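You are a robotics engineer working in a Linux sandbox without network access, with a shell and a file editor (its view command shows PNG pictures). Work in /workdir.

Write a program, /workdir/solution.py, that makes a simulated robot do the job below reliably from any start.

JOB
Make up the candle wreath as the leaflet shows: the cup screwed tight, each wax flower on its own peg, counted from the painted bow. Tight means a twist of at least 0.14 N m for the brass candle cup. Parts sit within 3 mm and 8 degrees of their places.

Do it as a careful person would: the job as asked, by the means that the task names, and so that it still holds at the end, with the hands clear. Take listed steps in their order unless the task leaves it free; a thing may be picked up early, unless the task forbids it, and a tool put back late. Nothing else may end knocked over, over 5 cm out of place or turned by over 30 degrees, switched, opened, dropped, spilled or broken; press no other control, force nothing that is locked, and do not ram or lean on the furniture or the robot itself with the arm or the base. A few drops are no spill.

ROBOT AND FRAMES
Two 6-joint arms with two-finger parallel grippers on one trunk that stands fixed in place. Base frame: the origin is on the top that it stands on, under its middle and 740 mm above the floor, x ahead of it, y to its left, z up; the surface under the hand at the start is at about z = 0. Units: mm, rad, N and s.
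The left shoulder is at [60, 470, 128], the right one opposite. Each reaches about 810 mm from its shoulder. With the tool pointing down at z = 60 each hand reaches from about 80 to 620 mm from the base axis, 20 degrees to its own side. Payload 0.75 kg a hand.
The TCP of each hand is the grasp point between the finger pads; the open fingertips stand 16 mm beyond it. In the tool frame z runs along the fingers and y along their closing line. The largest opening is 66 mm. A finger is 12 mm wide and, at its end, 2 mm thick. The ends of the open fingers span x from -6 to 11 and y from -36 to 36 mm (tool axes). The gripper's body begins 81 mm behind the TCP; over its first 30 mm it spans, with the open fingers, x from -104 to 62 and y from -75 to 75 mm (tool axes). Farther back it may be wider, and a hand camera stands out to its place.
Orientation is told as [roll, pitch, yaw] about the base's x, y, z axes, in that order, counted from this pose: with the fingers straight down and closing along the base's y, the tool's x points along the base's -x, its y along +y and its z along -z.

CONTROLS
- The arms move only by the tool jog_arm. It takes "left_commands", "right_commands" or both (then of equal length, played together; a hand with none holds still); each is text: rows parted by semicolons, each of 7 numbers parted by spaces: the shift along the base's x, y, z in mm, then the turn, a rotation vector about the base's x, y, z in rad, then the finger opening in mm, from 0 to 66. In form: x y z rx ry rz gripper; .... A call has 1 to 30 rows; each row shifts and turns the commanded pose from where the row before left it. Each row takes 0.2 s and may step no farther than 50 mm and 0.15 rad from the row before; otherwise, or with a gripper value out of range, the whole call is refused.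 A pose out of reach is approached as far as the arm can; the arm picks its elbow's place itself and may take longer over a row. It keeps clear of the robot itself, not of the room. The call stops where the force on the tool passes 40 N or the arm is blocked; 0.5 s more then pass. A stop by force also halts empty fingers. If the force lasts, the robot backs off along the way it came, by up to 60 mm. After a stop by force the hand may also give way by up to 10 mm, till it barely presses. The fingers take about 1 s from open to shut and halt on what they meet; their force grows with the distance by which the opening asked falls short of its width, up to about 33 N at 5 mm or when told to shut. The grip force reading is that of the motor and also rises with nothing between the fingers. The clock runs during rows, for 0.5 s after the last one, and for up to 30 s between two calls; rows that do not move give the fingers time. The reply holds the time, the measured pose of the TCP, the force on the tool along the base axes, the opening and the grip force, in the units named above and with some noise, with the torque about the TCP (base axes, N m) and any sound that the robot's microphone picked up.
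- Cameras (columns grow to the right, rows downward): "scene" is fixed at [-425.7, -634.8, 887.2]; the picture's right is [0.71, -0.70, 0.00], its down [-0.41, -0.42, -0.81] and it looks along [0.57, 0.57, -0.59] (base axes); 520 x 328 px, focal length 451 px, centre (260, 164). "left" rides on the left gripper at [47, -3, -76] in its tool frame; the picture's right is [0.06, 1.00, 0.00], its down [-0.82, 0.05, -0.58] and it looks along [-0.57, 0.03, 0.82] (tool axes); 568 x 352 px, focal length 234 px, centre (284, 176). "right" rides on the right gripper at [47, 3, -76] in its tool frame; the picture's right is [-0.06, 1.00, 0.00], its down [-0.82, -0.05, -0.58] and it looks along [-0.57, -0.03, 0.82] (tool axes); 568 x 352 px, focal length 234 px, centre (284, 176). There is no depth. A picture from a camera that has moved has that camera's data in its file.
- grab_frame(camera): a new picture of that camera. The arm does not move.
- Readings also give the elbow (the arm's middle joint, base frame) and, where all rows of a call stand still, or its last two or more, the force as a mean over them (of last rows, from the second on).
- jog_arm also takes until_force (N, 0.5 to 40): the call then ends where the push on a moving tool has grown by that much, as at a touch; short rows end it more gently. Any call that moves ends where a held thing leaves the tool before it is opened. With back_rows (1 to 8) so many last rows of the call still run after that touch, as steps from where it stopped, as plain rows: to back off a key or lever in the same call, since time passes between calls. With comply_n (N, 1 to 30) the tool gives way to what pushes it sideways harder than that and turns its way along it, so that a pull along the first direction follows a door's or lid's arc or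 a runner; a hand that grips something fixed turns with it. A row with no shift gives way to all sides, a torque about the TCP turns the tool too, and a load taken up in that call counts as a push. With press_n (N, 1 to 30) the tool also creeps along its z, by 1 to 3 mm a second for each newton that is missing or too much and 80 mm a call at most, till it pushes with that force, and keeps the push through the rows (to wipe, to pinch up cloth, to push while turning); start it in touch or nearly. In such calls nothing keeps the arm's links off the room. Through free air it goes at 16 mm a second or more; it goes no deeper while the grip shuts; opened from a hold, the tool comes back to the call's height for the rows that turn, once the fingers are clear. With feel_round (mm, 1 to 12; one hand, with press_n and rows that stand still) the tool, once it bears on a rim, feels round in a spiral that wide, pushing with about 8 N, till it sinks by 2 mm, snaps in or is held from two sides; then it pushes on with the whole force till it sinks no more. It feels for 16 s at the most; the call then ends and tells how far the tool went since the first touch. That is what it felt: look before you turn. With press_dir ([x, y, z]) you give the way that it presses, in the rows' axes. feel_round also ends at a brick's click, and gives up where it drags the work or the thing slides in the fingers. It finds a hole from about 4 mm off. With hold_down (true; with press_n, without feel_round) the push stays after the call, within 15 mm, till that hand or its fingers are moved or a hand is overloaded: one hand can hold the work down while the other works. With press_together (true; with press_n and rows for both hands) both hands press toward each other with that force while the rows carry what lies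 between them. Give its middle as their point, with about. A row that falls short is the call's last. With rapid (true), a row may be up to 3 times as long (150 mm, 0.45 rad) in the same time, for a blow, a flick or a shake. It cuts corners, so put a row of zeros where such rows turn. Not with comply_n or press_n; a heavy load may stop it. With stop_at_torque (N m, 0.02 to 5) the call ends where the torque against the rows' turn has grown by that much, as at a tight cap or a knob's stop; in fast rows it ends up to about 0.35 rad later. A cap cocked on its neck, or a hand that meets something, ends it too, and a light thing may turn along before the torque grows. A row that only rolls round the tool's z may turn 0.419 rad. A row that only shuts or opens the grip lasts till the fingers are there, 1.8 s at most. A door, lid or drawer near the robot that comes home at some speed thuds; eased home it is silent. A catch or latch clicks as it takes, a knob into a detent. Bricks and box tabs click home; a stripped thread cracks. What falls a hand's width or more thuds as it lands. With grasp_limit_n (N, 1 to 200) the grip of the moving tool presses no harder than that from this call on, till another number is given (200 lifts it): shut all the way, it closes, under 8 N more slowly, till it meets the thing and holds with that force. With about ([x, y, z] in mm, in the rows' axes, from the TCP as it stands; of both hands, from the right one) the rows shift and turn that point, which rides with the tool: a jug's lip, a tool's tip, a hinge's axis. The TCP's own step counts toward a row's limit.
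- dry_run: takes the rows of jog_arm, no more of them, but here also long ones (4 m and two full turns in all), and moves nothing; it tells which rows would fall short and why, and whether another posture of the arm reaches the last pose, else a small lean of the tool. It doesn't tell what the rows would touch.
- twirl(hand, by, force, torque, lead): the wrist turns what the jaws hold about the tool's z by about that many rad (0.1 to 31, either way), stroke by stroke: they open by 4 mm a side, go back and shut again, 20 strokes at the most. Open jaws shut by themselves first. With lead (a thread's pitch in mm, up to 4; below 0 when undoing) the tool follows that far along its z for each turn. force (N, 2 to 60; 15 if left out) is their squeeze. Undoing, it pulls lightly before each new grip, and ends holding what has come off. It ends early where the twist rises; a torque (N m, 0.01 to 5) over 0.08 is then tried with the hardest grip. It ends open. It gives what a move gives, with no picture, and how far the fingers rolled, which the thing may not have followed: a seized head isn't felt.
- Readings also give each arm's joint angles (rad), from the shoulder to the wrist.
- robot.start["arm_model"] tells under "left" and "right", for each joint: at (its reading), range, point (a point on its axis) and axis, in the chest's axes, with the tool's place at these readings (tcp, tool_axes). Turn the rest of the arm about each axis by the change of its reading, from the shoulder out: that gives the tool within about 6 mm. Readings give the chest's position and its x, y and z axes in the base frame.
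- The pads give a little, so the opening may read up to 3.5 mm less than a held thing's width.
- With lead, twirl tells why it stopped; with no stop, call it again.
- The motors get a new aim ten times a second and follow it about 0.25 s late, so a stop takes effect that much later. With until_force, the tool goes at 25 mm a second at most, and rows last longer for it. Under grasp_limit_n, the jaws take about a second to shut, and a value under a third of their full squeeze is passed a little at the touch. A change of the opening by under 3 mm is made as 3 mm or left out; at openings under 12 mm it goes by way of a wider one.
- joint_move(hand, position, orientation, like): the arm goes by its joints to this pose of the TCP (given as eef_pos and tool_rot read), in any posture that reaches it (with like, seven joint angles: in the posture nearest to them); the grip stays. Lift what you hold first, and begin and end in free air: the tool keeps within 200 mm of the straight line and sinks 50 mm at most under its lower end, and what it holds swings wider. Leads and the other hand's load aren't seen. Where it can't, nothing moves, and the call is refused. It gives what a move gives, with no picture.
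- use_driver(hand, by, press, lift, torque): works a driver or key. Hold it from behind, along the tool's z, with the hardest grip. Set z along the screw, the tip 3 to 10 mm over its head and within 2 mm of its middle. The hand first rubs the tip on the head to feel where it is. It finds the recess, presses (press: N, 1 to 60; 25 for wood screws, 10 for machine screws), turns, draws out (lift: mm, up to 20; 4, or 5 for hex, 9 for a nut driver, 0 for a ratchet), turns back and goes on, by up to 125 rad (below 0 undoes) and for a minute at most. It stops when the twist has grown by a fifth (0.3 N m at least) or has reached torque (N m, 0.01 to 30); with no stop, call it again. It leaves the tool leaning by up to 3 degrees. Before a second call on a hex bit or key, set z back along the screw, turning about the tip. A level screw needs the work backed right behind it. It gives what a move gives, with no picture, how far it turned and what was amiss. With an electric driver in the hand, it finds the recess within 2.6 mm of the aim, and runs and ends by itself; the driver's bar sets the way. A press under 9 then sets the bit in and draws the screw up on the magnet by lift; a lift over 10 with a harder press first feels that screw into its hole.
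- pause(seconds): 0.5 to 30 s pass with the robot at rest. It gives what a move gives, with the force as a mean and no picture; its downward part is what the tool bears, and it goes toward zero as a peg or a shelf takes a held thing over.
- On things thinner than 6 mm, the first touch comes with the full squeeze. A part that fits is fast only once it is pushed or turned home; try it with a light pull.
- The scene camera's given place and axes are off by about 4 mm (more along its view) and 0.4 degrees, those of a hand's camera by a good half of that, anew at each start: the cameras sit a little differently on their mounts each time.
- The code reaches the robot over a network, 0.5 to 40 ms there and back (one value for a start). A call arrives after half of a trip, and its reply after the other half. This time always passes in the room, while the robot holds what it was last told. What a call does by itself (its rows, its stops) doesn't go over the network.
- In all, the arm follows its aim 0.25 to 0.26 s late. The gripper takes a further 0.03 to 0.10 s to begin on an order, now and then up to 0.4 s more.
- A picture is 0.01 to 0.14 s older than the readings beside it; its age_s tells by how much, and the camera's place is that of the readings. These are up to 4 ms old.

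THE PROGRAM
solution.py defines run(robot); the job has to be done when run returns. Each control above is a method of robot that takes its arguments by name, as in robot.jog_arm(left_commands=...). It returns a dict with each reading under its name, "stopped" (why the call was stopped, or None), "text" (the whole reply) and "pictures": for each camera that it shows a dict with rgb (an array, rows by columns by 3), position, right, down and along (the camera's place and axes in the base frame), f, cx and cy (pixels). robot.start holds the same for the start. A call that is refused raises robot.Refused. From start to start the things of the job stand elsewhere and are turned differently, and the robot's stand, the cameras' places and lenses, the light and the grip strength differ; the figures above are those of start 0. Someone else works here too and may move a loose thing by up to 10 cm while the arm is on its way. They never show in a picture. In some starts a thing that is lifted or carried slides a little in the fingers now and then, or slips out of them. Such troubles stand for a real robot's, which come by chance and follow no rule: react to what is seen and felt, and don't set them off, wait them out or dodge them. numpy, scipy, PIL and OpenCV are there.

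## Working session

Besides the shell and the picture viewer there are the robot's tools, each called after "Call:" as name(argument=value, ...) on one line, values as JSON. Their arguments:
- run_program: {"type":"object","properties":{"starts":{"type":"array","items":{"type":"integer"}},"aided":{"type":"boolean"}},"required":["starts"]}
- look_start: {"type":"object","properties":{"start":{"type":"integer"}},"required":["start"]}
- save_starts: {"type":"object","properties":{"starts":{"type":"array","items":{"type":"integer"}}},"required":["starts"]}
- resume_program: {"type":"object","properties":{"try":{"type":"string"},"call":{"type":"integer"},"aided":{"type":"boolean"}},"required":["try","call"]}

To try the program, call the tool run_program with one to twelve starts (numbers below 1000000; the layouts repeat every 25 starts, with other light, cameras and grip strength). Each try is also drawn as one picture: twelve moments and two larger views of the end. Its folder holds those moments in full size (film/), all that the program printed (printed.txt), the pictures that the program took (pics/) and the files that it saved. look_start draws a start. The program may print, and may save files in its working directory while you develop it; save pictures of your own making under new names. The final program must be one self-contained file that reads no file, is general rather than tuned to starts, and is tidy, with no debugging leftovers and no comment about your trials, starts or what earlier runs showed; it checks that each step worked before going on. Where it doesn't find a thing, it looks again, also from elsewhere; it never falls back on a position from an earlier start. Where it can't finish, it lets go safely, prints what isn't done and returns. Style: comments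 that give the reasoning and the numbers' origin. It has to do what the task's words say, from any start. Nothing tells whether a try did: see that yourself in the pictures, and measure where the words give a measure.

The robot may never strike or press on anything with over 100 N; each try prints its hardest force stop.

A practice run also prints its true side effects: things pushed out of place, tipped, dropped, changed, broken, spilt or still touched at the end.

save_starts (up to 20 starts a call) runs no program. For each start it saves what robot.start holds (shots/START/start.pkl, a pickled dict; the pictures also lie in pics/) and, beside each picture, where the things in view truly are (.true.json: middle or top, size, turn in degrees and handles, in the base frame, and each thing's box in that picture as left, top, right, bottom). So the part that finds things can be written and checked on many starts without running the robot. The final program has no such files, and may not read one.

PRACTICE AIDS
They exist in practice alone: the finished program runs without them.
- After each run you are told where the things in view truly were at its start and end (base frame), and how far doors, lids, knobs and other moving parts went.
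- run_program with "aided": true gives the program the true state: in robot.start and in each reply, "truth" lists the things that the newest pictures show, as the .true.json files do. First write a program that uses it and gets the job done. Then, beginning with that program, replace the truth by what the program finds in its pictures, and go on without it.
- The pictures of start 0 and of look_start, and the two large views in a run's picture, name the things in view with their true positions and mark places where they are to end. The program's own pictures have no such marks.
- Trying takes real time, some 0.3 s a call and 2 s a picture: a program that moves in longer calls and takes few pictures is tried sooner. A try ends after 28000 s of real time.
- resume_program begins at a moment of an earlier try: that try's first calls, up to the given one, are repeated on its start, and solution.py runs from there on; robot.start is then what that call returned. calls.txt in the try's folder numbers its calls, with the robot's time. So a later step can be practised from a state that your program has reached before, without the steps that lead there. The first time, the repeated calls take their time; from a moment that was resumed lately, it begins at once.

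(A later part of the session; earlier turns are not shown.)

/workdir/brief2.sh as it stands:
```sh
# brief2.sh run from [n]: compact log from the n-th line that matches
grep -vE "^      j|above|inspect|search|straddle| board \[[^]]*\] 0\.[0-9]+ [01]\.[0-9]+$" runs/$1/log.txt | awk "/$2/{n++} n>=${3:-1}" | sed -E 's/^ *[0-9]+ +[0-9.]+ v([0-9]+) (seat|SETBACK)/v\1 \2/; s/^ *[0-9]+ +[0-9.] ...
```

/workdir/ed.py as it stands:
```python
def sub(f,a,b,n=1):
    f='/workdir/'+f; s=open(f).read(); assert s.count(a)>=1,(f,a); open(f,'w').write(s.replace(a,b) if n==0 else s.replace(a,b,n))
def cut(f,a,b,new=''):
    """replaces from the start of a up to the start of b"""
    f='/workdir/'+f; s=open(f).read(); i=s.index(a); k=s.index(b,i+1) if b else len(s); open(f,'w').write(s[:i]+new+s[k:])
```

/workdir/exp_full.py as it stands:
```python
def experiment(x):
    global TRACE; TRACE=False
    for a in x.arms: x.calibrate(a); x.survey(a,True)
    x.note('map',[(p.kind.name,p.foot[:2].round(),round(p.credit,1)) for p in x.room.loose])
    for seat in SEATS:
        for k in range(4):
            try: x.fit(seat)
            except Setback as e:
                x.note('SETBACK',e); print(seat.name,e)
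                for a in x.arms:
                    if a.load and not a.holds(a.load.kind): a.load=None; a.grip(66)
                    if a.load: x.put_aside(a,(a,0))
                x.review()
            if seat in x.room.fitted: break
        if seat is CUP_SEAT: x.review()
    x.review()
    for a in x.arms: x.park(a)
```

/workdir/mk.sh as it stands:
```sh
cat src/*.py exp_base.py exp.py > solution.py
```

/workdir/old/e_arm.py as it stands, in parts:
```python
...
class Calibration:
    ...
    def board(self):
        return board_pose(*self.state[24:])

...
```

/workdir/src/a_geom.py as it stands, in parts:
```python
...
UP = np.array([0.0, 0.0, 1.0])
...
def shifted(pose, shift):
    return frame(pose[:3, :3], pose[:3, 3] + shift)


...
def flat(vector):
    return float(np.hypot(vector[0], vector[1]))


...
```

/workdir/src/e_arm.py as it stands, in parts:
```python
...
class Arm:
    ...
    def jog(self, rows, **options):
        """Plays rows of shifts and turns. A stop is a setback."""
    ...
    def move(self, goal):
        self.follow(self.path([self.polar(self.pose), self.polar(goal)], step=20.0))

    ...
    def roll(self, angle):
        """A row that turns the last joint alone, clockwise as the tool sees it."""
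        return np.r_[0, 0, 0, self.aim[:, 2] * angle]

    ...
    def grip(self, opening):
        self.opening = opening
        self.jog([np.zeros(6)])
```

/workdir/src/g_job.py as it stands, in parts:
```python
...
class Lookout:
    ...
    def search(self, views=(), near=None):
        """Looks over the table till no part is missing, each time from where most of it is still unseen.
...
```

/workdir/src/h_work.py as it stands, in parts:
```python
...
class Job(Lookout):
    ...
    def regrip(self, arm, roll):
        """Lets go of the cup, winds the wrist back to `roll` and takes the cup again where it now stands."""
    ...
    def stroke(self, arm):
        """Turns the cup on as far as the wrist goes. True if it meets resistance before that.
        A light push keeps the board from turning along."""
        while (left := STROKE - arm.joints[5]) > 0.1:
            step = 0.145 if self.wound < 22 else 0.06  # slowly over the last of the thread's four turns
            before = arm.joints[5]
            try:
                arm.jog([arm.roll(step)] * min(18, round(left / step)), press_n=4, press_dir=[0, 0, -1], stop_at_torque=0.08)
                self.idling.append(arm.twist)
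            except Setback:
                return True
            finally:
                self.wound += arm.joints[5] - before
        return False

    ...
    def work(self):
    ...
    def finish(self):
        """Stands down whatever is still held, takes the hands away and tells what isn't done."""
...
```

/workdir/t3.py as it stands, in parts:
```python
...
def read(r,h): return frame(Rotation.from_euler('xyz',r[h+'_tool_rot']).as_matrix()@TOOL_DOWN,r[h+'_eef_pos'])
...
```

Call:
run_program(starts=[200,204,208,209,210,211,212,213,214,216,217,218], aided=true)

```text
start 200: the program ran to its end; ended at 1086 s after 811 calls; force stops 0; side effects: none; picture: runs/035_start200/film.png
truly, at the start (base frame, mm): wreath board middle [354.0, 106.0, 15.0], turned -179.0 degrees; wreath rose middle [205.0, 11.0, 20.0], turned -162.0 degrees; wreath succulent middle [291.0, -203.0, 15.0], turned 44.0 degrees; wreath peony middle [296.0, -44.0, 16.0], turned 154.0 degrees; wreath daisy middle [210.0, 518.0, 10.0], turned -37.0 degrees; wreath succulent middle [418.0, 292.0, 15.0], turned 100.0 degrees; wreath rose middle [332.0, -272.0, 20.0], turned -70.0 degrees; wreath blossom middle [358.0, 291.0, 12.0], turned 71.0 degrees; wreath succulent middle [188.0, -96.0, 15.0], turned -13.0 degrees; wreath peony middle [358.0, 421.0, 16.0], turned 23.0 degrees; pillar candle middle [379.0, -194.0, 39.0], turned 146.0 degrees; china drip ring middle [532.0, 320.0, 6.0], turned -78.0 degrees; brass candle cup middle [174.0, 176.0, 13.0], turned -23.0 degrees; candle wreath leaflet middle [579.0, 53.0, 133.0], turned -91.0 degrees; tall upright middle [415.0, -487.0, 107.0], turned -90.0 degrees; short upright middle [365.0, -487.0, 65.0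], turned -90.0 degrees
truly, at the end (base frame, mm): wreath board middle [354.0, 105.0, 15.0], turned -179.0 degrees; wreath rose middle [400.0, 44.0, 40.0], turned -53.0 degrees; wreath succulent middle [280.0, 126.0, 35.0], turned 28.0 degrees; wreath peony middle [282.0, 79.0, 36.0], turned 160.0 degrees; wreath daisy middle [310.0, 43.0, 30.0], turned -103.0 degrees; wreath succulent middle [355.0, 29.0, 35.0], turned 139.0 degrees; wreath rose middle [306.0, 165.0, 40.0], turned 5.0 degrees; wreath blossom middle [427.0, 81.0, 32.0], turned -24.0 degrees; wreath succulent middle [428.0, 128.0, 35.0], turned 105.0 degrees; wreath peony middle [401.0, 167.0, 36.0], turned -9.0 degrees; pillar candle middle [354.0, 106.0, 73.0], turned -170.0 degrees; china drip ring middle [355.0, 106.0, 52.0], turned 78.0 degrees; tall upright middle [415.0, -487.0, 107.0], turned -90.0 degrees; short upright middle [365.0, -487.0, 65.0], turned -90.0 degrees; tall upright middle [415.0, -543.0, 107.0], turned -90.0 degrees; short upright middle [365.0, -543.0, 65.0], turned -90.0 degrees
succulent on peg 2: the succulent isn't where it was
VERDICT off 1.6 z 0.5 tilt 0 []
The wreath is made up.

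start 204: the program ran to its end; ended at 976 s after 727 calls; force stops 0; side effects: none; picture: runs/035_start204/film.png
truly, at the start (base frame, mm): wreath board middle [175.0, 37.0, 15.0], turned -85.0 degrees; wreath rose middle [357.0, 421.0, 20.0], turned -21.0 degrees; wreath succulent middle [148.0, -192.0, 15.0], turned 169.0 degrees; wreath peony middle [372.0, -46.0, 16.0], turned 119.0 degrees; wreath daisy middle [127.0, 323.0, 10.0], turned 46.0 degrees; wreath succulent middle [253.0, 381.0, 15.0], turned 156.0 degrees; wreath rose middle [341.0, -216.0, 20.0], turned -22.0 degrees; wreath blossom middle [381.0, 210.0, 12.0], turned -34.0 degrees; wreath succulent middle [95.0, -121.0, 15.0], turned 71.0 degrees; wreath peony middle [99.0, 231.0, 16.0], turned 57.0 degrees; pillar candle middle [408.0, -267.0, 39.0], turned 65.0 degrees; china drip ring middle [236.0, 253.0, 6.0], turned 91.0 degrees; brass candle cup middle [425.0, -174.0, 13.0], turned 165.0 degrees; candle wreath leaflet middle [531.0, 133.0, 133.0], turned -87.0 degrees; tall upright middle [365.0, -537.0, 107.0], turned -90.0 degrees; header sign middle [190.0, -550.0, 31.0], turned -90.0 degrees
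truly, at the end (base frame, mm): wreath board middle [176.0, 40.0, 15.0], turned -85.0 degrees; wreath rose middle [119.0, -13.0, 40.0], turned -94.0 degrees; wreath succulent middle [160.0, -35.0, 35.0], turned -94.0 degrees; wreath peony middle [207.0, -30.0, 36.0], turned 73.0 degrees; wreath daisy middle [242.0, 0.0, 30.0], turned 127.0 degrees; wreath succulent middle [253.0, 46.0, 35.0], turned 11.0 degrees; wreath rose middle [234.0, 89.0, 40.0], turned -158.0 degrees; wreath blossom middle [195.0, 115.0, 32.0], turned -20.0 degrees; wreath succulent middle [148.0, 111.0, 35.0], turned -5.0 degrees; wreath peony middle [111.0, 82.0, 36.0], turned 55.0 degrees; pillar candle middle [175.0, 39.0, 73.0], turned 21.0 degrees; china drip ring middle [175.0, 38.0, 52.0], turned 68.0 degrees; brass candle cup middle [176.0, 40.0, 33.0], turned 21.0 degrees; tall upright middle [365.0, -537.0, 107.0], turned -90.0 degrees; short upright middle [315.0, -537.0, 65.0], turned -90.0 degrees; tall upright middle [365.0, -593.0, 107.0], turned -90.0 degrees
VERDICT off 2.2 z 0.5 tilt 0 []
The wreath is made up.

start 208: the program ran to its end; ended at 1180 s after 906 calls; force stops 0; side effects: none; picture: runs/035_start208/film.png
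truly, at the start (base frame, mm): wreath board middle [310.0, 110.0, 15.0], turned -90.0 degrees; wreath rose middle [377.0, 488.0, 20.0], turned 87.0 degrees; wreath succulent middle [277.0, -57.0, 15.0], turned -109.0 degrees; wreath peony middle [456.0, -141.0, 16.0], turned 179.0 degrees; wreath daisy middle [215.0, 303.0, 10.0], turned 32.0 degrees; wreath succulent middle [68.0, 122.0, 15.0], turned 127.0 degrees; wreath rose middle [180.0, -256.0, 20.0], turned 87.0 degrees; wreath blossom middle [340.0, 283.0, 12.0], turned -129.0 degrees; wreath succulent middle [187.0, -195.0, 15.0], turned -106.0 degrees; wreath peony middle [165.0, -2.0, 16.0], turned 89.0 degrees; pillar candle middle [451.0, 67.0, 39.0], turned 83.0 degrees; china drip ring middle [461.0, 458.0, 6.0], turned 83.0 degrees; brass candle cup middle [365.0, -80.0, 13.0], turned 99.0 degrees; candle wreath leaflet middle [593.0, 135.0, 133.0], turned -90.0 degrees; tall upright middle [415.0, -487.0, 107.0], turned -90.0 degrees; short upright middle [365.0, -487.0, 65.0], turned -90.0 degrees
truly, at the end (base frame, mm): wreath board middle [308.0, 110.0, 15.0], turned -90.0 degrees; wreath rose middle [247.0, 63.0, 40.0], turned 16.0 degrees; wreath succulent middle [385.0, 111.0, 35.0], turned 98.0 degrees; wreath peony middle [247.0, 158.0, 36.0], turned 159.0 degrees; wreath daisy middle [371.0, 66.0, 30.0], turned 95.0 degrees; wreath succulent middle [286.0, 37.0, 35.0], turned -173.0 degrees; wreath rose middle [371.0, 155.0, 40.0], turned 144.0 degrees; wreath blossom middle [333.0, 183.0, 32.0], turned -147.0 degrees; wreath succulent middle [286.0, 185.0, 35.0], turned -49.0 degrees; wreath peony middle [333.0, 38.0, 36.0], turned 109.0 degrees; pillar candle middle [308.0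, 111.0, 73.0], turned -161.0 degrees; china drip ring middle [308.0, 111.0, 52.0], turned 30.0 degrees; tall upright middle [415.0, -487.0, 107.0], turned -90.0 degrees; short upright middle [365.0, -487.0, 65.0], turned -90.0 degrees; tall upright middle [415.0, -543.0, 107.0], turned -90.0 degrees; short upright middle [365.0, -543.0, 65.0], turned -90.0 degrees
cup on the stud: the cup isn't where it was
VERDICT off 1.1 z 0.5 tilt 0 []
The wreath is made up.

start 209: the program ran to its end; ended at 902 s after 661 calls; force stops 0; side effects: none; picture: runs/035_start209/film.png
truly, at the start (base frame, mm): wreath board middle [351.0, 56.0, 15.0], turned -148.0 degrees; wreath rose middle [407.0, 261.0, 20.0], turned 60.0 degrees; wreath succulent middle [316.0, -171.0, 15.0], turned -105.0 degrees; wreath peony middle [413.0, -211.0, 16.0], turned -172.0 degrees; wreath daisy middle [499.0, 357.0, 10.0], turned 11.0 degrees; wreath succulent middle [266.0, 285.0, 15.0], turned 170.0 degrees; wreath rose middle [237.0, -202.0, 20.0], turned -28.0 degrees; wreath blossom middle [507.0, 253.0, 12.0], turned 23.0 degrees; wreath succulent middle [151.0, -132.0, 15.0], turned 126.0 degrees; wreath peony middle [212.0, 452.0, 16.0], turned 65.0 degrees; pillar candle middle [527.0, -237.0, 39.0], turned 56.0 degrees; china drip ring middle [418.0, 468.0, 6.0], turned -91.0 degrees; brass candle cup middle [161.0, -22.0, 13.0], turned -73.0 degrees; candle wreath leaflet middle [658.0, 48.0, 133.0], turned -92.0 degrees; tall upright middle [465.0, -537.0, 107.0], turned -90.0 degrees; short upright middle [415.0, -537.0, 65.0], turned -90.0 degrees
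truly, at the end (base frame, mm): wreath board middle [352.0, 55.0, 15.0], turned -148.0 degrees; wreath rose middle [424.0, 25.0, 40.0], turned -103.0 degrees; wreath succulent middle [393.0, -10.0, 35.0], turned 49.0 degrees; wreath peony middle [303.0, -5.0, 36.0], turned 158.0 degrees; wreath daisy middle [347.0, -22.0, 30.0], turned -172.0 degrees; wreath succulent middle [404.0, 112.0, 35.0], turned 165.0 degrees; wreath rose middle [280.0, 81.0, 40.0], turned 21.0 degrees; wreath blossom middle [428.0, 72.0, 32.0], turned -15.0 degrees; wreath succulent middle [278.0, 35.0, 35.0], turned 21.0 degrees; wreath peony middle [360.0, 132.0, 36.0], turned 24.0 degrees; pillar candle middle [353.0, 55.0, 73.0], turned -156.0 degrees; china drip ring middle [353.0, 54.0, 52.0], turned -100.0 degrees; brass candle cup middle [352.0, 55.0, 33.0], turned 108.0 degrees; tall upright middle [465.0, -537.0, 107.0], turned -90.0 degrees; short upright middle [415.0, -537.0, 65.0], turned -90.0 degrees; header sign middle [290.0, -550.0, 31.0], turned -90.0 degrees
VERDICT off 1.4 z 0.5 tilt 0 []
The wreath is made up.

start 210: the program ran to its end; ended at 1008 s after 756 calls; force stops 0; side effects: none; picture: runs/035_start210/film.png
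truly, at the start (base frame, mm): wreath board middle [366.0, 72.0, 15.0], turned -97.0 degrees; wreath rose middle [381.0, 253.0, 20.0], turned -167.0 degrees; wreath succulent middle [221.0, -89.0, 15.0], turned 36.0 degrees; wreath peony middle [327.0, -144.0, 16.0], turned 80.0 degrees; wreath daisy middle [290.0, 329.0, 10.0], turned 24.0 degrees; wreath succulent middle [588.0, 273.0, 15.0], turned -23.0 degrees; wreath rose middle [289.0, -210.0, 20.0], turned 116.0 degrees; wreath blossom middle [507.0, 225.0, 12.0], turned -86.0 degrees; wreath succulent middle [432.0, -198.0, 15.0], turned -89.0 degrees; wreath peony middle [381.0, 479.0, 16.0], turned -179.0 degrees; pillar candle middle [459.0, -268.0, 39.0], turned -48.0 degrees; china drip ring middle [433.0, 368.0, 6.0], turned 11.0 degrees; brass candle cup middle [132.0, -9.0, 13.0], turned 126.0 degrees; candle wreath leaflet middle [653.0, -3.0, 133.0], turned -91.0 degrees
truly, at the end (base frame, mm): wreath board middle [367.0, 72.0, 15.0], turned -98.0 degrees; wreath rose middle [435.0, 108.0, 40.0], turned 120.0 degrees; wreath succulent middle [336.0, 1.0, 35.0], turned -60.0 degrees; wreath peony middle [383.0, -4.0, 36.0], turned -144.0 degrees; wreath daisy middle [424.0, 19.0, 30.0], turned -146.0 degrees; wreath succulent middle [444.0, 61.0, 35.0], turned -54.0 degrees; wreath rose middle [301.0, 33.0, 40.0], turned 40.0 degrees; wreath blossom middle [402.0, 140.0, 32.0], turned -78.0 degrees; wreath succulent middle [356.0, 147.0, 35.0], turned -42.0 degrees; wreath peony middle [313.0, 126.0, 36.0], turned 174.0 degrees; pillar candle middle [367.0, 72.0, 73.0], turned 102.0 degrees; china drip ring middle [367.0, 71.0, 52.0], turned 4.0 degrees; tall upright middle [465.0, -537.0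, 107.0], turned -90.0 degrees; short upright middle [415.0, -537.0, 65.0], turned -90.0 degrees; header sign middle [290.0, -550.0, 31.0], turned -90.0 degrees; tall upright middle [465.0, -593.0, 107.0], turned -90.0 degrees
candle in the cup: stopped in row 6 (left hand): the held thing left the tool; the commanded pose is now the measured one
VERDICT off 1.5 z 0.5 tilt 0 []
The wreath is made up.

start 211: the program ran to its end; ended at 916 s after 691 calls; force stops 0; side effects: none; picture: runs/035_start211/film.png
truly, at the start (base frame, mm): wreath board middle [416.0, 21.0, 15.0], turned 4.0 degrees; wreath rose middle [238.0, 200.0, 20.0], turned -153.0 degrees; wreath succulent middle [114.0, -99.0, 15.0], turned -85.0 degrees; wreath peony middle [201.0, 19.0, 16.0], turned -140.0 degrees; wreath daisy middle [303.0, 263.0, 10.0], turned -97.0 degrees; wreath succulent middle [385.0, 304.0, 15.0], turned -74.0 degrees; wreath rose middle [458.0, -262.0, 20.0], turned -172.0 degrees; wreath blossom middle [130.0, 208.0, 12.0], turned 88.0 degrees; wreath succulent middle [489.0, -147.0, 15.0], turned -174.0 degrees; wreath peony middle [372.0, 175.0, 16.0], turned 8.0 degrees; pillar candle middle [260.0, -206.0, 39.0], turned 20.0 degrees; china drip ring middle [548.0, 347.0, 6.0], turned 49.0 degrees; brass candle cup middle [386.0, -163.0, 13.0], turned 123.0 degrees; candle wreath leaflet middle [645.0, 53.0, 133.0], turned -90.0 degrees; tall upright middle [465.0, -537.0, 107.0], turned -90.0 degrees; short upright middle [415.0, -537.0, 65.0], turned -90.0 degrees
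truly, at the end (base frame, mm): wreath board middle [417.0, 18.0, 15.0], turned -17.0 degrees; wreath rose middle [393.0, 91.0, 40.0], turned -128.0 degrees; wreath succulent middle [481.0, -25.0, 35.0], turned 85.0 degrees; wreath peony middle [494.0, 20.0, 36.0], turned -69.0 degrees; wreath daisy middle [479.0, 64.0, 30.0], turned -61.0 degrees; wreath succulent middle [441.0, 91.0, 35.0], turned -92.0 degrees; wreath rose middle [445.0, -55.0, 40.0], turned -9.0 degrees; wreath blossom middle [355.0, 63.0, 32.0], turned 39.0 degrees; wreath succulent middle [341.0, 19.0, 35.0], turned 163.0 degrees; wreath peony middle [354.0, -26.0, 36.0], turned -158.0 degrees; pillar candle middle [417.0, 17.0, 73.0], turned -134.0 degrees; china drip ring middle [418.0, 16.0, 52.0], turned 12.0 degrees; brass candle cup middle [417.0, 18.0, 33.0], turned -43.0 degrees; tall upright middle [465.0, -537.0, 107.0], turned -90.0 degrees; short upright middle [415.0, -537.0, 65.0], turned -90.0 degrees; header sign middle [290.0, -550.0, 31.0], turned -90.0 degrees
cup on the stud: the cup isn't where it was
VERDICT off 2.2 z 0.5 tilt 0 []
The wreath is made up.

start 212: the program ran to its end; ended at 948 s after 700 calls; force stops 0; side effects: none; picture: runs/035_start212/film.png
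truly, at the start (base frame, mm): wreath board middle [329.0, 12.0, 15.0], turned -95.0 degrees; wreath rose middle [123.0, -6.0, 20.0], turned -55.0 degrees; wreath succulent middle [150.0, -216.0, 15.0], turned 18.0 degrees; wreath peony middle [456.0, -370.0, 16.0], turned 168.0 degrees; wreath daisy middle [293.0, 371.0, 10.0], turned 12.0 degrees; wreath succulent middle [140.0, 88.0, 15.0], turned -76.0 degrees; wreath rose middle [416.0, -293.0, 20.0], turned -176.0 degrees; wreath blossom middle [143.0, 314.0, 12.0], turned 52.0 degrees; wreath succulent middle [272.0, -165.0, 15.0], turned -81.0 degrees; wreath peony middle [365.0, 378.0, 16.0], turned -79.0 degrees; pillar candle middle [296.0, -258.0, 39.0], turned 75.0 degrees; china drip ring middle [313.0, 253.0, 6.0], turned -53.0 degrees; brass candle cup middle [442.0, -199.0, 13.0], turned -18.0 degrees; candle wreath leaflet middle [587.0, -39.0, 133.0], turned -90.0 degrees; tall upright middle [415.0, -587.0, 107.0], turned -90.0 degrees; short upright middle [365.0, -587.0, 65.0], turned -90.0 degrees
truly, at the end (base frame, mm): wreath board middle [329.0, 14.0, 15.0], turned -96.0 degrees; wreath rose middle [396.0, 52.0, 40.0], turned -24.0 degrees; wreath succulent middle [315.0, 90.0, 35.0], turned -142.0 degrees; wreath peony middle [348.0, -61.0, 36.0], turned -152.0 degrees; wreath daisy middle [387.0, -37.0, 30.0], turned 127.0 degrees; wreath succulent middle [406.0, 6.0, 35.0], turned 159.0 degrees; wreath rose middle [265.0, -27.0, 40.0], turned -139.0 degrees; wreath blossom middle [362.0, 83.0, 32.0], turned -88.0 degrees; wreath succulent middle [300.0, -57.0, 35.0], turned -162.0 degrees; wreath peony middle [274.0, 67.0, 36.0], turned -67.0 degrees; pillar candle middle [330.0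, 14.0, 73.0], turned -37.0 degrees; china drip ring middle [330.0, 14.0, 52.0], turned 8.0 degrees; brass candle cup middle [329.0, 14.0, 33.0], turned 137.0 degrees; tall upright middle [415.0, -587.0, 107.0], turned -90.0 degrees; short upright middle [365.0, -587.0, 65.0], turned -90.0 degrees; header sign middle [240.0, -600.0, 31.0], turned -90.0 degrees
blossom on peg 7: the blossom isn't where it was
VERDICT off 1.7 z 0.5 tilt 0 []
The wreath is made up.

start 213: the program ran to its end; ended at 953 s after 696 calls; force stops 0; side effects: none; picture: runs/035_start213/film.png
truly, at the start (base frame, mm): wreath board middle [357.0, 23.0, 15.0], turned -9.0 degrees; wreath succulent middle [146.0, -12.0, 15.0], turned 40.0 degrees; wreath peony middle [472.0, -335.0, 16.0], turned -78.0 degrees; wreath daisy middle [186.0, 133.0, 10.0], turned 157.0 degrees; wreath succulent middle [305.0, 269.0, 15.0], turned -104.0 degrees; wreath rose middle [376.0, -264.0, 20.0], turned -94.0 degrees; wreath blossom middle [439.0, 258.0, 12.0], turned -150.0 degrees; wreath succulent middle [158.0, -185.0, 15.0], turned -2.0 degrees; wreath peony middle [373.0, 364.0, 16.0], turned 111.0 degrees; pillar candle middle [274.0, -310.0, 39.0], turned -25.0 degrees; china drip ring middle [136.0, 263.0, 6.0], turned -51.0 degrees; brass candle cup middle [217.0, -150.0, 13.0], turned 94.0 degrees; candle wreath leaflet middle [601.0, 2.0, 133.0], turned -89.0 degrees; tall upright middle [415.0, -587.0, 107.0], turned -90.0 degrees; short upright middle [365.0, -587.0, 65.0], turned -90.0 degrees; tall upright middle [415.0, -643.0, 107.0], turned -90.0 degrees
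truly, at the end (base frame, mm): wreath board middle [358.0, 21.0, 15.0], turned -15.0 degrees; wreath rose middle [330.0, 93.0, 40.0], turned -72.0 degrees; wreath succulent middle [377.0, 96.0, 35.0], turned 76.0 degrees; wreath peony middle [297.0, -25.0, 36.0], turned -26.0 degrees; wreath daisy middle [417.0, 70.0, 30.0], turned -179.0 degrees; wreath succulent middle [280.0, 19.0, 35.0], turned -128.0 degrees; wreath rose middle [388.0, -49.0, 40.0], turned -144.0 degrees; wreath blossom middle [294.0, 64.0, 32.0], turned 164.0 degrees; wreath succulent middle [423.0, -19.0, 35.0], turned 6.0 degrees; wreath peony middle [434.0, 27.0, 36.0], turned -70.0 degrees; pillar candle middle [357.0, 21.0, 73.0], turned -152.0 degrees; china drip ring middle [357.0, 21.0, 52.0], turned 59.0 degrees; brass candle cup middle [358.0, 21.0, 33.0], turned -123.0 degrees; tall upright middle [415.0, -587.0, 107.0], turned -90.0 degrees; short upright middle [365.0, -587.0, 65.0], turned -90.0 degrees; tall upright middle [415.0, -643.0, 107.0], turned -90.0 degrees
succulent on peg 2: the succulent isn't where it was
VERDICT off 1.1 z 0.5 tilt 0 []
The wreath is made up.

start 214: the program ran to its end; ended at 1030 s after 794 calls; force stops 0; side effects: none; picture: runs/035_start214/film.png
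truly, at the start (base frame, mm): wreath board middle [268.0, 113.0, 15.0], turned 11.0 degrees; wreath rose middle [228.0, 424.0, 20.0], turned -167.0 degrees; wreath succulent middle [486.0, 35.0, 15.0], turned -168.0 degrees; wreath peony middle [180.0, -97.0, 16.0], turned -153.0 degrees; wreath daisy middle [405.0, 536.0, 10.0], turned 94.0 degrees; wreath succulent middle [571.0, 423.0, 15.0], turned -52.0 degrees; wreath rose middle [477.0, 142.0, 20.0], turned -16.0 degrees; wreath blossom middle [224.0, 346.0, 12.0], turned 60.0 degrees; wreath succulent middle [384.0, -99.0, 15.0], turned 73.0 degrees; wreath peony middle [477.0, 261.0, 16.0], turned -88.0 degrees; pillar candle middle [318.0, -148.0, 39.0], turned -104.0 degrees; china drip ring middle [409.0, 390.0, 6.0], turned -63.0 degrees; brass candle cup middle [475.0, -162.0, 13.0], turned -88.0 degrees; candle wreath leaflet middle [638.0, 153.0, 133.0], turned -93.0 degrees; tall upright middle [465.0, -437.0, 107.0], turned -90.0 degrees; short upright middle [415.0, -437.0, 65.0], turned -90.0 degrees
truly, at the end (base frame, mm): wreath board middle [268.0, 114.0, 15.0], turned 11.0 degrees; wreath rose middle [326.0, 63.0, 40.0], turned 150.0 degrees; wreath succulent middle [252.0, 189.0, 35.0], turned -153.0 degrees; wreath peony middle [334.0, 152.0, 36.0], turned 26.0 degrees; wreath daisy middle [299.0, 183.0, 30.0], turned 33.0 degrees; wreath succulent middle [344.0, 107.0, 35.0], turned 123.0 degrees; wreath rose middle [211.0, 166.0, 40.0], turned -160.0 degrees; wreath blossom middle [192.0, 123.0, 32.0], turned 27.0 degrees; wreath succulent middle [200.0, 78.0, 35.0], turned 15.0 degrees; wreath peony middle [233.0, 45.0, 36.0], turned -128.0 degrees; pillar candle middle [268.0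, 114.0, 73.0], turned -46.0 degrees; china drip ring middle [269.0, 114.0, 52.0], turned -114.0 degrees; tall upright middle [465.0, -437.0, 107.0], turned -90.0 degrees; header sign middle [290.0, -450.0, 31.0], turned -90.0 degrees; short upright middle [415.0, -437.0, 65.0], turned -90.0 degrees; tall upright middle [465.0, -493.0, 107.0], turned -90.0 degrees
VERDICT off 1.8 z 0.5 tilt 0 []
The wreath is made up.

start 216: the program ran to its end; ended at 964 s after 715 calls; force stops 0; side effects: none; picture: runs/035_start216/film.png
truly, at the start (base frame, mm): wreath board middle [310.0, 10.0, 15.0], turned -90.0 degrees; wreath rose middle [145.0, 109.0, 20.0], turned 52.0 degrees; wreath succulent middle [281.0, -274.0, 15.0], turned -156.0 degrees; wreath peony middle [239.0, -196.0, 16.0], turned -81.0 degrees; wreath daisy middle [307.0, 375.0, 10.0], turned -173.0 degrees; wreath succulent middle [467.0, 155.0, 15.0], turned 10.0 degrees; wreath rose middle [425.0, -173.0, 20.0], turned 6.0 degrees; wreath blossom middle [137.0, -43.0, 12.0], turned -39.0 degrees; wreath succulent middle [74.0, -48.0, 15.0], turned -176.0 degrees; wreath peony middle [322.0, 187.0, 16.0], turned -115.0 degrees; pillar candle middle [354.0, -282.0, 39.0], turned 161.0 degrees; china drip ring middle [188.0, 359.0, 6.0], turned 66.0 degrees; brass candle cup middle [9.0, -165.0, 13.0], turned 65.0 degrees; candle wreath leaflet middle [607.0, 72.0, 133.0], turned -92.0 degrees
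truly, at the end (base frame, mm): wreath board middle [307.0, 12.0, 15.0], turned -93.0 degrees; wreath rose middle [372.0, 53.0, 40.0], turned 122.0 degrees; wreath succulent middle [282.0, -61.0, 35.0], turned 174.0 degrees; wreath peony middle [329.0, -62.0, 36.0], turned -80.0 degrees; wreath daisy middle [368.0, -36.0, 30.0], turned -169.0 degrees; wreath succulent middle [289.0, 87.0, 35.0], turned 67.0 degrees; wreath rose middle [245.0, -32.0, 40.0], turned 34.0 degrees; wreath blossom middle [336.0, 83.0, 32.0], turned -53.0 degrees; wreath succulent middle [384.0, 8.0, 35.0], turned -66.0 degrees; wreath peony middle [249.0, 62.0, 36.0], turned -134.0 degrees; pillar candle middle [307.0, 12.0, 73.0], turned 77.0 degrees; china drip ring middle [307.0, 12.0, 52.0], turned 132.0 degrees; brass candle cup middle [307.0, 12.0, 33.0], turned -161.0 degrees; short upright middle [365.0, -587.0, 65.0], turned -90.0 degrees; header sign middle [240.0, -600.0, 31.0], turned -90.0 degrees; short upright middle [365.0, -643.0, 65.0], turned -90.0 degrees
succulent on peg 5: the succulent isn't where it was
VERDICT off 1.2 z 0.5 tilt 0 []
The wreath is made up.

start 217: the program ran to its end; ended at 931 s after 688 calls; force stops 0; side effects: none; picture: runs/035_start217/film.png
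truly, at the start (base frame, mm): wreath board middle [335.0, 9.0, 15.0], turned -88.0 degrees; wreath rose middle [56.0, 93.0, 20.0], turned -170.0 degrees; wreath succulent middle [137.0, -36.0, 15.0], turned -154.0 degrees; wreath peony middle [134.0, -176.0, 16.0], turned 1.0 degrees; wreath daisy middle [323.0, 162.0, 10.0], turned -174.0 degrees; wreath succulent middle [499.0, 352.0, 15.0], turned -137.0 degrees; wreath rose middle [401.0, -355.0, 20.0], turned -152.0 degrees; wreath blossom middle [413.0, 220.0, 12.0], turned -153.0 degrees; wreath succulent middle [291.0, -286.0, 15.0], turned -174.0 degrees; wreath peony middle [199.0, 264.0, 16.0], turned 180.0 degrees; pillar candle middle [573.0, -276.0, 39.0], turned 46.0 degrees; brass candle cup middle [284.0, -146.0, 13.0], turned 166.0 degrees; candle wreath leaflet middle [603.0, -3.0, 133.0], turned -86.0 degrees; tall upright middle [415.0, -587.0, 107.0], turned -90.0 degrees; short upright middle [365.0, -587.0, 65.0], turned -90.0 degrees; tall upright middle [415.0, -643.0, 107.0], turned -90.0 degrees
truly, at the end (base frame, mm): wreath board middle [336.0, 10.0, 15.0], turned -88.0 degrees; wreath rose middle [397.0, 56.0, 40.0], turned -129.0 degrees; wreath succulent middle [317.0, -64.0, 35.0], turned -106.0 degrees; wreath peony middle [363.0, -62.0, 36.0], turned -44.0 degrees; wreath daisy middle [400.0, -33.0, 30.0], turned -26.0 degrees; wreath succulent middle [413.0, 12.0, 35.0], turned 37.0 degrees; wreath rose middle [277.0, -39.0, 40.0], turned -108.0 degrees; wreath blossom middle [359.0, 83.0, 32.0], turned -171.0 degrees; wreath succulent middle [312.0, 83.0, 35.0], turned 2.0 degrees; wreath peony middle [274.0, 55.0, 36.0], turned 172.0 degrees; pillar candle middle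 [336.0, 10.0, 73.0], turned -44.0 degrees; china drip ring middle [337.0, 9.0, 52.0], turned 41.0 degrees; brass candle cup middle [336.0, 10.0, 33.0], turned -37.0 degrees; tall upright middle [415.0, -587.0, 107.0], turned -90.0 degrees; short upright middle [365.0, -587.0, 65.0], turned -90.0 degrees; tall upright middle [415.0, -643.0, 107.0], turned -90.0 degrees
peony on peg 3: the peony isn't where it was
VERDICT off 1.4 z 0.5 tilt 0 []
The wreath is made up.

start 218: the program ran to its end; ended at 1029 s after 782 calls; force stops 0; side effects: none; picture: runs/035_start218/film.png
truly, at the start (base frame, mm): wreath board middle [310.0, -46.0, 15.0], turned 8.0 degrees; wreath rose middle [334.0, 297.0, 20.0], turned -5.0 degrees; wreath succulent middle [234.0, -229.0, 15.0], turned 44.0 degrees; wreath peony middle [138.0, -194.0, 16.0], turned -128.0 degrees; wreath daisy middle [474.0, 318.0, 10.0], turned -4.0 degrees; wreath succulent middle [261.0, 405.0, 15.0], turned -4.0 degrees; wreath rose middle [354.0, -229.0, 20.0], turned 94.0 degrees; wreath blossom middle [105.0, 281.0, 12.0], turned 126.0 degrees; wreath succulent middle [234.0, -406.0, 15.0], turned -144.0 degrees; wreath peony middle [395.0, 127.0, 16.0], turned 16.0 degrees; pillar candle middle [133.0, 30.0, 39.0], turned 53.0 degrees; china drip ring middle [301.0, 165.0, 6.0], turned -106.0 degrees; brass candle cup middle [148.0, -347.0, 13.0], turned -130.0 degrees; tall upright middle [415.0, -587.0, 107.0], turned -90.0 degrees; short upright middle [365.0, -587.0, 65.0], turned -90.0 degrees; tall upright middle [415.0, -643.0, 107.0], turned -90.0 degrees
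truly, at the end (base frame, mm): wreath board middle [311.0, -45.0, 15.0], turned 8.0 degrees; wreath rose middle [366.0, -98.0, 40.0], turned 5.0 degrees; wreath succulent middle [388.0, -56.0, 35.0], turned 104.0 degrees; wreath peony middle [380.0, -10.0, 36.0], turned -147.0 degrees; wreath daisy middle [347.0, 24.0, 30.0], turned -41.0 degrees; wreath succulent middle [301.0, 31.0, 35.0], turned -30.0 degrees; wreath rose middle [258.0, 11.0, 40.0], turned 76.0 degrees; wreath blossom middle [235.0, -30.0, 32.0], turned -95.0 degrees; wreath succulent middle [241.0, -77.0, 35.0], turned -99.0 degrees; wreath peony middle [272.0, -112.0, 36.0], turned -99.0 degrees; pillar candle middle [311.0, -44.0, 73.0], turned 31.0 degrees; china drip ring middle [312.0, -45.0, 52.0], turned 133.0 degrees; brass candle cup middle [311.0, -45.0, 33.0], turned 27.0 degrees; tall upright middle [415.0, -587.0, 107.0], turned -90.0 degrees; short upright middle [365.0, -587.0, 65.0], turned -90.0 degrees; tall upright middle [415.0, -643.0, 107.0], turned -90.0 degrees
rose on peg 1: the rose isn't where it was
candle in the cup: the candle isn't where it was
VERDICT off 1.0 z 0.5 tilt 0 []
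The wreath is made up.
```

```bash
cd /workdir; for k in 211 213; do echo == $k; grep -E "stroke|regrip|tighten|truth cup|SETBACK|#" runs/035_start$k/log.txt | head -70 | sed -E 's/^ *[0-9]+ +[0-9.]+ v[0-9]+ //; s/ +truth cup (\[[^]]*\]) yaw ([-0-9.]+) tilt ([0-9.]+) z ([0-9.]+) board (\[[^]]*\]) yaw ([-0-9.]+).*/   cup \2 z \4 board \5 \6/' | cut -c1-150; done
```

```text
== 211
SETBACK the cup isn't where it was
stroke 5.21 False [-0.68  0.46 25.98] [0.05 0.05]
   cup 35.0 z 23.0 board [417.0, 20.0, 15.0] 4.0
regrip [-0.31  0.31  0.  ] 1.32
   cup 35.0 z 23.0 board [417.0, 20.0, 15.0] 4.0
stroke 10.42 False [-0.9  -0.16 23.9 ] [0.04 0.06]
   cup 98.0 z 23.0 board [416.0, 20.0, 15.0] 1.0
regrip [ 0.   -0.62  0.  ] 1.32
   cup 98.0 z 23.0 board [416.0, 20.0, 15.0] 1.0
stroke 15.64 False [-0.71 -0.39 21.93] [0.06 0.04]
   cup 158.0 z 22.0 board [416.0, 19.0, 15.0] -8.0
regrip [ 0.06 -0.75  0.  ] 1.37
   cup 158.0 z 22.0 board [416.0, 19.0, 15.0] -8.0
stroke 20.86 False [-0.09  0.09 23.73] [0.04 0.05]
   cup -142.0 z 21.0 board [416.0, 19.0, 15.0] -17.0
regrip [-0.06  0.    0.  ] 1.41
   cup -142.0 z 21.0 board [416.0, 19.0, 15.0] -17.0
   # 190 jog_arm 318.8 stopped in row 13 (left hand): the torque grew by the amount asked; the commanded pose is now the measured one ['stopped in row
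stroke 25.26 True [ 0.29  0.08 24.31] [0.04 0.05]
   cup -33.0 z 20.0 board [417.0, 19.0, 15.0] -17.0
regrip [ 0.44 -0.75  0.  ] 1.33
   cup -33.0 z 20.0 board [417.0, 19.0, 15.0] -17.0
tighten -1.05 0.12 41.56
   cup -34.0 z 20.0 board [417.0, 18.0, 15.0] -17.0
tighten -1.03 0.19 41.57
   cup -35.0 z 20.0 board [417.0, 18.0, 15.0] -17.0
tighten -1.01 0.13 41.55
   cup -36.0 z 20.0 board [417.0, 18.0, 15.0] -17.0
tighten -0.98 0.13 41.56
   cup -37.0 z 20.0 board [417.0, 18.0, 15.0] -17.0
tighten -0.95 0.15 41.38
   cup -38.0 z 20.0 board [417.0, 18.0, 15.0] -17.0
tighten -0.92 0.03 41.00
   cup -38.0 z 20.0 board [417.0, 18.0, 15.0] -17.0
tighten -0.91 0.17 41.02
   cup -39.0 z 20.0 board [417.0, 18.0, 15.0] -17.0
tighten -0.88 0.12 40.92
   cup -40.0 z 20.0 board [417.0, 18.0, 15.0] -17.0
tighten -0.86 0.23 40.92
   cup -41.0 z 20.0 board [417.0, 18.0, 15.0] -17.0
tighten -0.84 0.23 40.82
   cup -42.0 z 20.0 board [417.0, 18.0, 15.0] -17.0
tighten -0.81 0.22 40.83
   cup -43.0 z 20.0 board [417.0, 18.0, 15.0] -17.0
== 213
stroke 5.21 False [ 0.05 -0.21 25.69] [0.06 0.07]
   cup -56.0 z 23.0 board [357.0, 24.0, 15.0] -10.0
regrip [-0.31  0.5   0.  ] 1.31
   cup -56.0 z 23.0 board [357.0, 24.0, 15.0] -10.0
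stroke 10.41 False [ 0.08 -1.12 22.14] [0.02 0.03]
   cup 7.0 z 23.0 board [358.0, 23.0, 15.0] -13.0
regrip [ 0.   -1.12  0.  ] 1.32
   cup 7.0 z 23.0 board [358.0, 23.0, 15.0] -13.0
stroke 15.62 False [ 0.17 -0.72 21.14] [0.06 0.05]
   cup 70.0 z 22.0 board [358.0, 23.0, 15.0] -14.0
regrip [0.31 0.19 0.  ] 1.32
   cup 70.0 z 22.0 board [358.0, 23.0, 15.0] -14.0
stroke 20.83 False [ 0.46 -1.88 21.12] [0.08 0.05]
   cup 131.0 z 21.0 board [358.0, 22.0, 15.0] -14.0
regrip [ 0.06 -1.    0.  ] 1.34
   cup 131.0 z 21.0 board [358.0, 22.0, 15.0] -14.0
   # 142 jog_arm 274.8 stopped in row 11 (right hand): the torque grew by the amount asked; the commanded pose is now the measured one ['stopped in ro
stroke 25.10 True [ 2.29 -1.49 23.67] [0.06 0.06]
   cup -114.0 z 20.0 board [358.0, 22.0, 15.0] -14.0
regrip [-0.44  0.56  0.  ] 1.34
   cup -114.0 z 20.0 board [358.0, 22.0, 15.0] -14.0
tighten -0.94 0.14 41.95
   cup -114.0 z 20.0 board [357.0, 21.0, 15.0] -15.0
tighten -0.91 0.15 41.84
   cup -115.0 z 20.0 board [357.0, 21.0, 15.0] -15.0
tighten -0.89 0.11 41.81
   cup -117.0 z 20.0 board [357.0, 21.0, 15.0] -15.0
tighten -0.87 0.17 41.80
   cup -118.0 z 20.0 board [357.0, 21.0, 15.0] -15.0
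tighten -0.85 0.19 41.68
   cup -119.0 z 20.0 board [357.0, 21.0, 15.0] -15.0
tighten -0.82 0.19 41.68
   cup -120.0 z 20.0 board [357.0, 21.0, 15.0] -15.0
tighten -0.80 0.24 41.69
   cup -122.0 z 20.0 board [357.0, 21.0, 15.0] -15.0
tighten -0.78 0.23 41.69
   cup -123.0 z 20.0 board [357.0, 21.0, 15.0] -15.0
SETBACK the succulent isn't where it was
```

```bash
cd /workdir; cat > t51.py <<'EOF'
import glob,re,numpy as np
for f in sorted(glob.glob('runs/02[6-9]*/log.txt')+glob.glob('runs/03*/log.txt')):
    L=open(f).read().split('\n'); out=[]; last=None
    for i,l in enumerate(L[:-1]):
        m=re.search(r' (stroke|regrip|tighten) ',l); t=re.search(r'board \[([-\d.]+), ([-\d.]+).*?\] yaw ([-\d.]+)',L[i+1])
        if m and t:
            y=np.array(list(map(float,t.groups())))
            if last is not None and m.group(1)!='regrip': out.append((m.group(1)[0],(y[2]-last[2]+180)%360-180,np.hypot(*(y-last)[:2])))
            last=y
    if out:
        s=[int(o[1]) for o in out if o[0]=='s']; t=int(sum(o[1] for o in out if o[0]=='t'))
        if abs(sum(s)+t)>2: print(f[5:-8],s,t)
        else: print('.',end='')
EOF
python3 t51.py; grep -n -A8 "regrip" runs/035_start211/log.txt | grep -E " j1?[0-9]+ 4| j 6 3|straddle|regrip" | head -30 | cut -c1-170
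```

```text
..026_start13 [0, -5, -1, -12] 0
..........................033_start101 [0, -3, 0, 0] 0
......034_start205 [0, -1, -3, 0] 0
..........035_start211 [-3, -9, -9, 0] 0
.035_start213 [-3, -1, 0, 0] -1
.035_start216 [0, 0, 0, -3] 0
..146: 136  208.8 v29 regrip [-0.31  0.31  0.  ] 1.32
164: 152  239.5 v30 regrip [ 0.   -0.62  0.  ] 1.32
172- 158  245.8 v30 straddle [-0.91  0.47 -2.19] [ 0.05 -0.04 -0.16]
181: 167  270.1 v31 regrip [ 0.06 -0.75  0.  ] 1.37
187- 171  274.3 v31 straddle [ 0.28  0.34 -0.63] [-0.49 -0.32 -0.08]
189-      j18 4 asked [0. 0. 0.] got [-0.4 -0.7 -0.8] z 44.4 dq [   0  -18   38   -3  -34 2605] F [-12  15   2] w 44.8
196: 180  298.4 v32 regrip [-0.06  0.    0.  ] 1.41
204- 186  304.5 v32 straddle [-0.45 -0.17  1.15] [-0.11 -0.13 -0.21]
217: 197  328.1 v33 regrip [ 0.44 -0.75  0.  ] 1.33
```

```bash
cd /workdir; sed -n 140,212p runs/035_start211/log.txt | grep -E " j ?[0-9]+ 4|stroke" | cut -c1-150; echo; grep -E " j ?[0-9]+ 4 |stroke" runs/035_start212/log.txt | cut -c1-150; echo; grep -E " j ?[0-9]+ 4 |stroke" runs/026_start13/log.txt | cut -c1-150
```

```text
      j18 4 asked [0. 0. 0.] got [-0.8  0.5 -1.3] z 46.0 dq [  -1   -2    7    2   -2 2603] F [ 8 -9  9] w 44.8
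 130  197.1 v28 stroke 5.21 False [-0.68  0.46 25.98] [0.05 0.05]
      j18 4 asked [0. 0. 0.] got [ 1.4 -2.3 -2. ] z 44.8 dq [   1  -27   58   -6  -64 2601] F [-8  9  4] w 45.1
      j18 4 asked [0. 0. 0.] got [-1.5  0.9 -0.9] z 43.9 dq [  -3    1    1    5    6 2607] F [ 4 -5 12] w 45.1
 146  227.6 v29 stroke 10.42 False [-0.9  -0.16 23.9 ] [0.04 0.06]
      j18 4 asked [0. 0. 0.] got [ 1.  -1.7 -1.4] z 43.0 dq [   1  -21   46   -5  -51 2605] F [ 2 -2  9] w 45.1
      j18 4 asked [0. 0. 0.] got [-0.6  0.3 -1.1] z 41.9 dq [  -2    0    4    4   -2 2614] F [-12  16   4] w 45.1
 161  258.4 v30 stroke 15.64 False [-0.71 -0.39 21.93] [0.06 0.04]
      j18 4 asked [0. 0. 0.] got [-0.4 -0.7 -0.8] z 44.4 dq [   0  -18   38   -3  -34 2605] F [-12  15   2] w 44.8
      j18 4 asked [0. 0. 0.] got [ 0.6  0.2 -0.7] z 43.7 dq [   0   -3    9    2   -9 2613] F [-7  9  4] w 44.8
 174  287.0 v31 stroke 20.86 False [-0.09  0.09 23.73] [0.04 0.05]
      j18 4 asked [0. 0. 0.] got [ 0.1  0.8 -0.6] z 45.2 dq [   2  -22   44   -2  -35 2604] F [-1  1  9] w 44.8
      j18 4 asked [0. 0. 0.] got [ 0.3 -0.1 -0.5] z 44.8 dq [  -1    1    0    3   -1 1082] F [-10  10   4] w 44.8
      j18 4 asked [0. 0. 0.] got [ 0.1 -0.  -0.5] z 44.3 dq [ -1  -6  14   2 -13 720] F [ 10 -12   7] w 44.8
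 190  318.8 v32 stroke 25.26 True [ 0.29  0.08 24.31] [0.04 0.05]

      j18 4 asked [0. 0. 0.] got [-0.5 -0.1 -1.5] z 45.9 dq [   1   -1    7   -1   -6 2606] F [3 3 9] w 44.5
      j18 4 asked [0. 0. 0.] got [-0.1  0.3 -1.7] z 44.2 dq [   0   -2    9    2  -11 2597] F [-1 -2  8] w 44.2
  82  145.9 v21 stroke 5.20 False [ 0.3   0.04 24.18] [0.09 0.02]
      j18 4 asked [0. 0. 0.] got [ 1.7  1.6 -1.5] z 43.8 dq [  -1    0    5   -1  -18 2599] F [-2 -8  3] w 44.5
      j18 4 asked [0. 0. 0.] got [-0.4 -2.  -1.1] z 42.7 dq [  -1   -3    9    0    0 2610] F [ -6 -11   7] w 43.5
  98  177.3 v22 stroke 10.41 False [ 0.2  -1.33 22.68] [0.06 0.08]
      j18 4 asked [0. 0. 0.] got [ 1.   1.6 -1. ] z 44.3 dq [   2   -1    5   -5  -16 2602] F [-2 -4  6] w 45.1
      j18 4 asked [0. 0. 0.] got [-0.2 -1.6 -1.1] z 43.2 dq [  -2    2   -1    2    8 2607] F [-4 -7  7] w 44.8
 116  209.6 v23 stroke 15.62 False [ 0.47 -0.8  23.17] [0.01 0.06]
      j18 4 asked [0. 0. 0.] got [ 0.1  0.1 -0.5] z 44.7 dq [   0   -3    6    1   -8 2602] F [-4 -8  1] w 45.1
      j18 4 asked [0. 0. 0.] got [-0.1  0.1 -0.6] z 44.1 dq [   1    1    0   -1    0 2611] F [-1 -1  5] w 45.1
 133  242.3 v24 stroke 20.83 False [ 0.2  -0.24 24.09] [0.02 0.04]
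      j18 4 asked [0. 0. 0.] got [ 1.8  2.1 -0.9] z 42.3 dq [   0   -3    9   -3  -23 2604] F [-2 -6  2] w 44.8
      j18 4 asked [0. 0. 0.] got [ 1.  -1.4 -0.7] z 41.6 dq [  -2    3   -3   -3    6 1085] F [ 6  8 10] w 44.8
      j18 4 asked [0. 0. 0.] got [-0.2 -0.5 -0.1] z 41.5 dq [ -1  -1   2   2   1 378] F [-1  1  2] w 44.8
 150  275.4 v25 stroke 24.90 True [ 1.88 -0.88 21.5 ] [0.02 0.05]

 101  206.9 v34 stroke 5.06 False [-0.61 -0.32 26.15] [0.05 0.02]
 114  233.5 v35 stroke 10.12 False [-0.16 -0.84 26.39] [0.01 0.05]
 129  261.2 v36 stroke 15.18 False [-0.66  0.48 24.71] [0.06 0.03]
 143  289.4 v37 stroke 20.24 False [-0.32 -0.76 24.35] [0.03 0.05]
 159  325.0 v38 stroke 25.23 True [ 0.5  -1.3  20.87] [0.03 0.12]
```

```bash
cd /workdir; cp exp.py exp_full.py; python3 - <<'EOF'
from ed import *
sub('src/h_work.py',"press_n=4, press_dir=[0, 0, -1], stop_at_torque=0.08","press_n=7, press_dir=[0, 0, -1], stop_at_torque=0.08")
EOF
cat > exp.py <<'EOF'
def experiment(x):
    ns=x.next_seat
    x.next_seat=lambda: None if x.tight else ns()
    x.work()
    if flat(x.room.board[:2,3]-[357,23])<20:
        a=x.arms[1]; x.regrip(a,-1.0); a.move(shifted(a.pose,UP*1)); a.jog([a.roll(0.1)]*10); a.grip(66)
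    x.finish()
EOF
sh mk.sh
```

```text
(no output)
```

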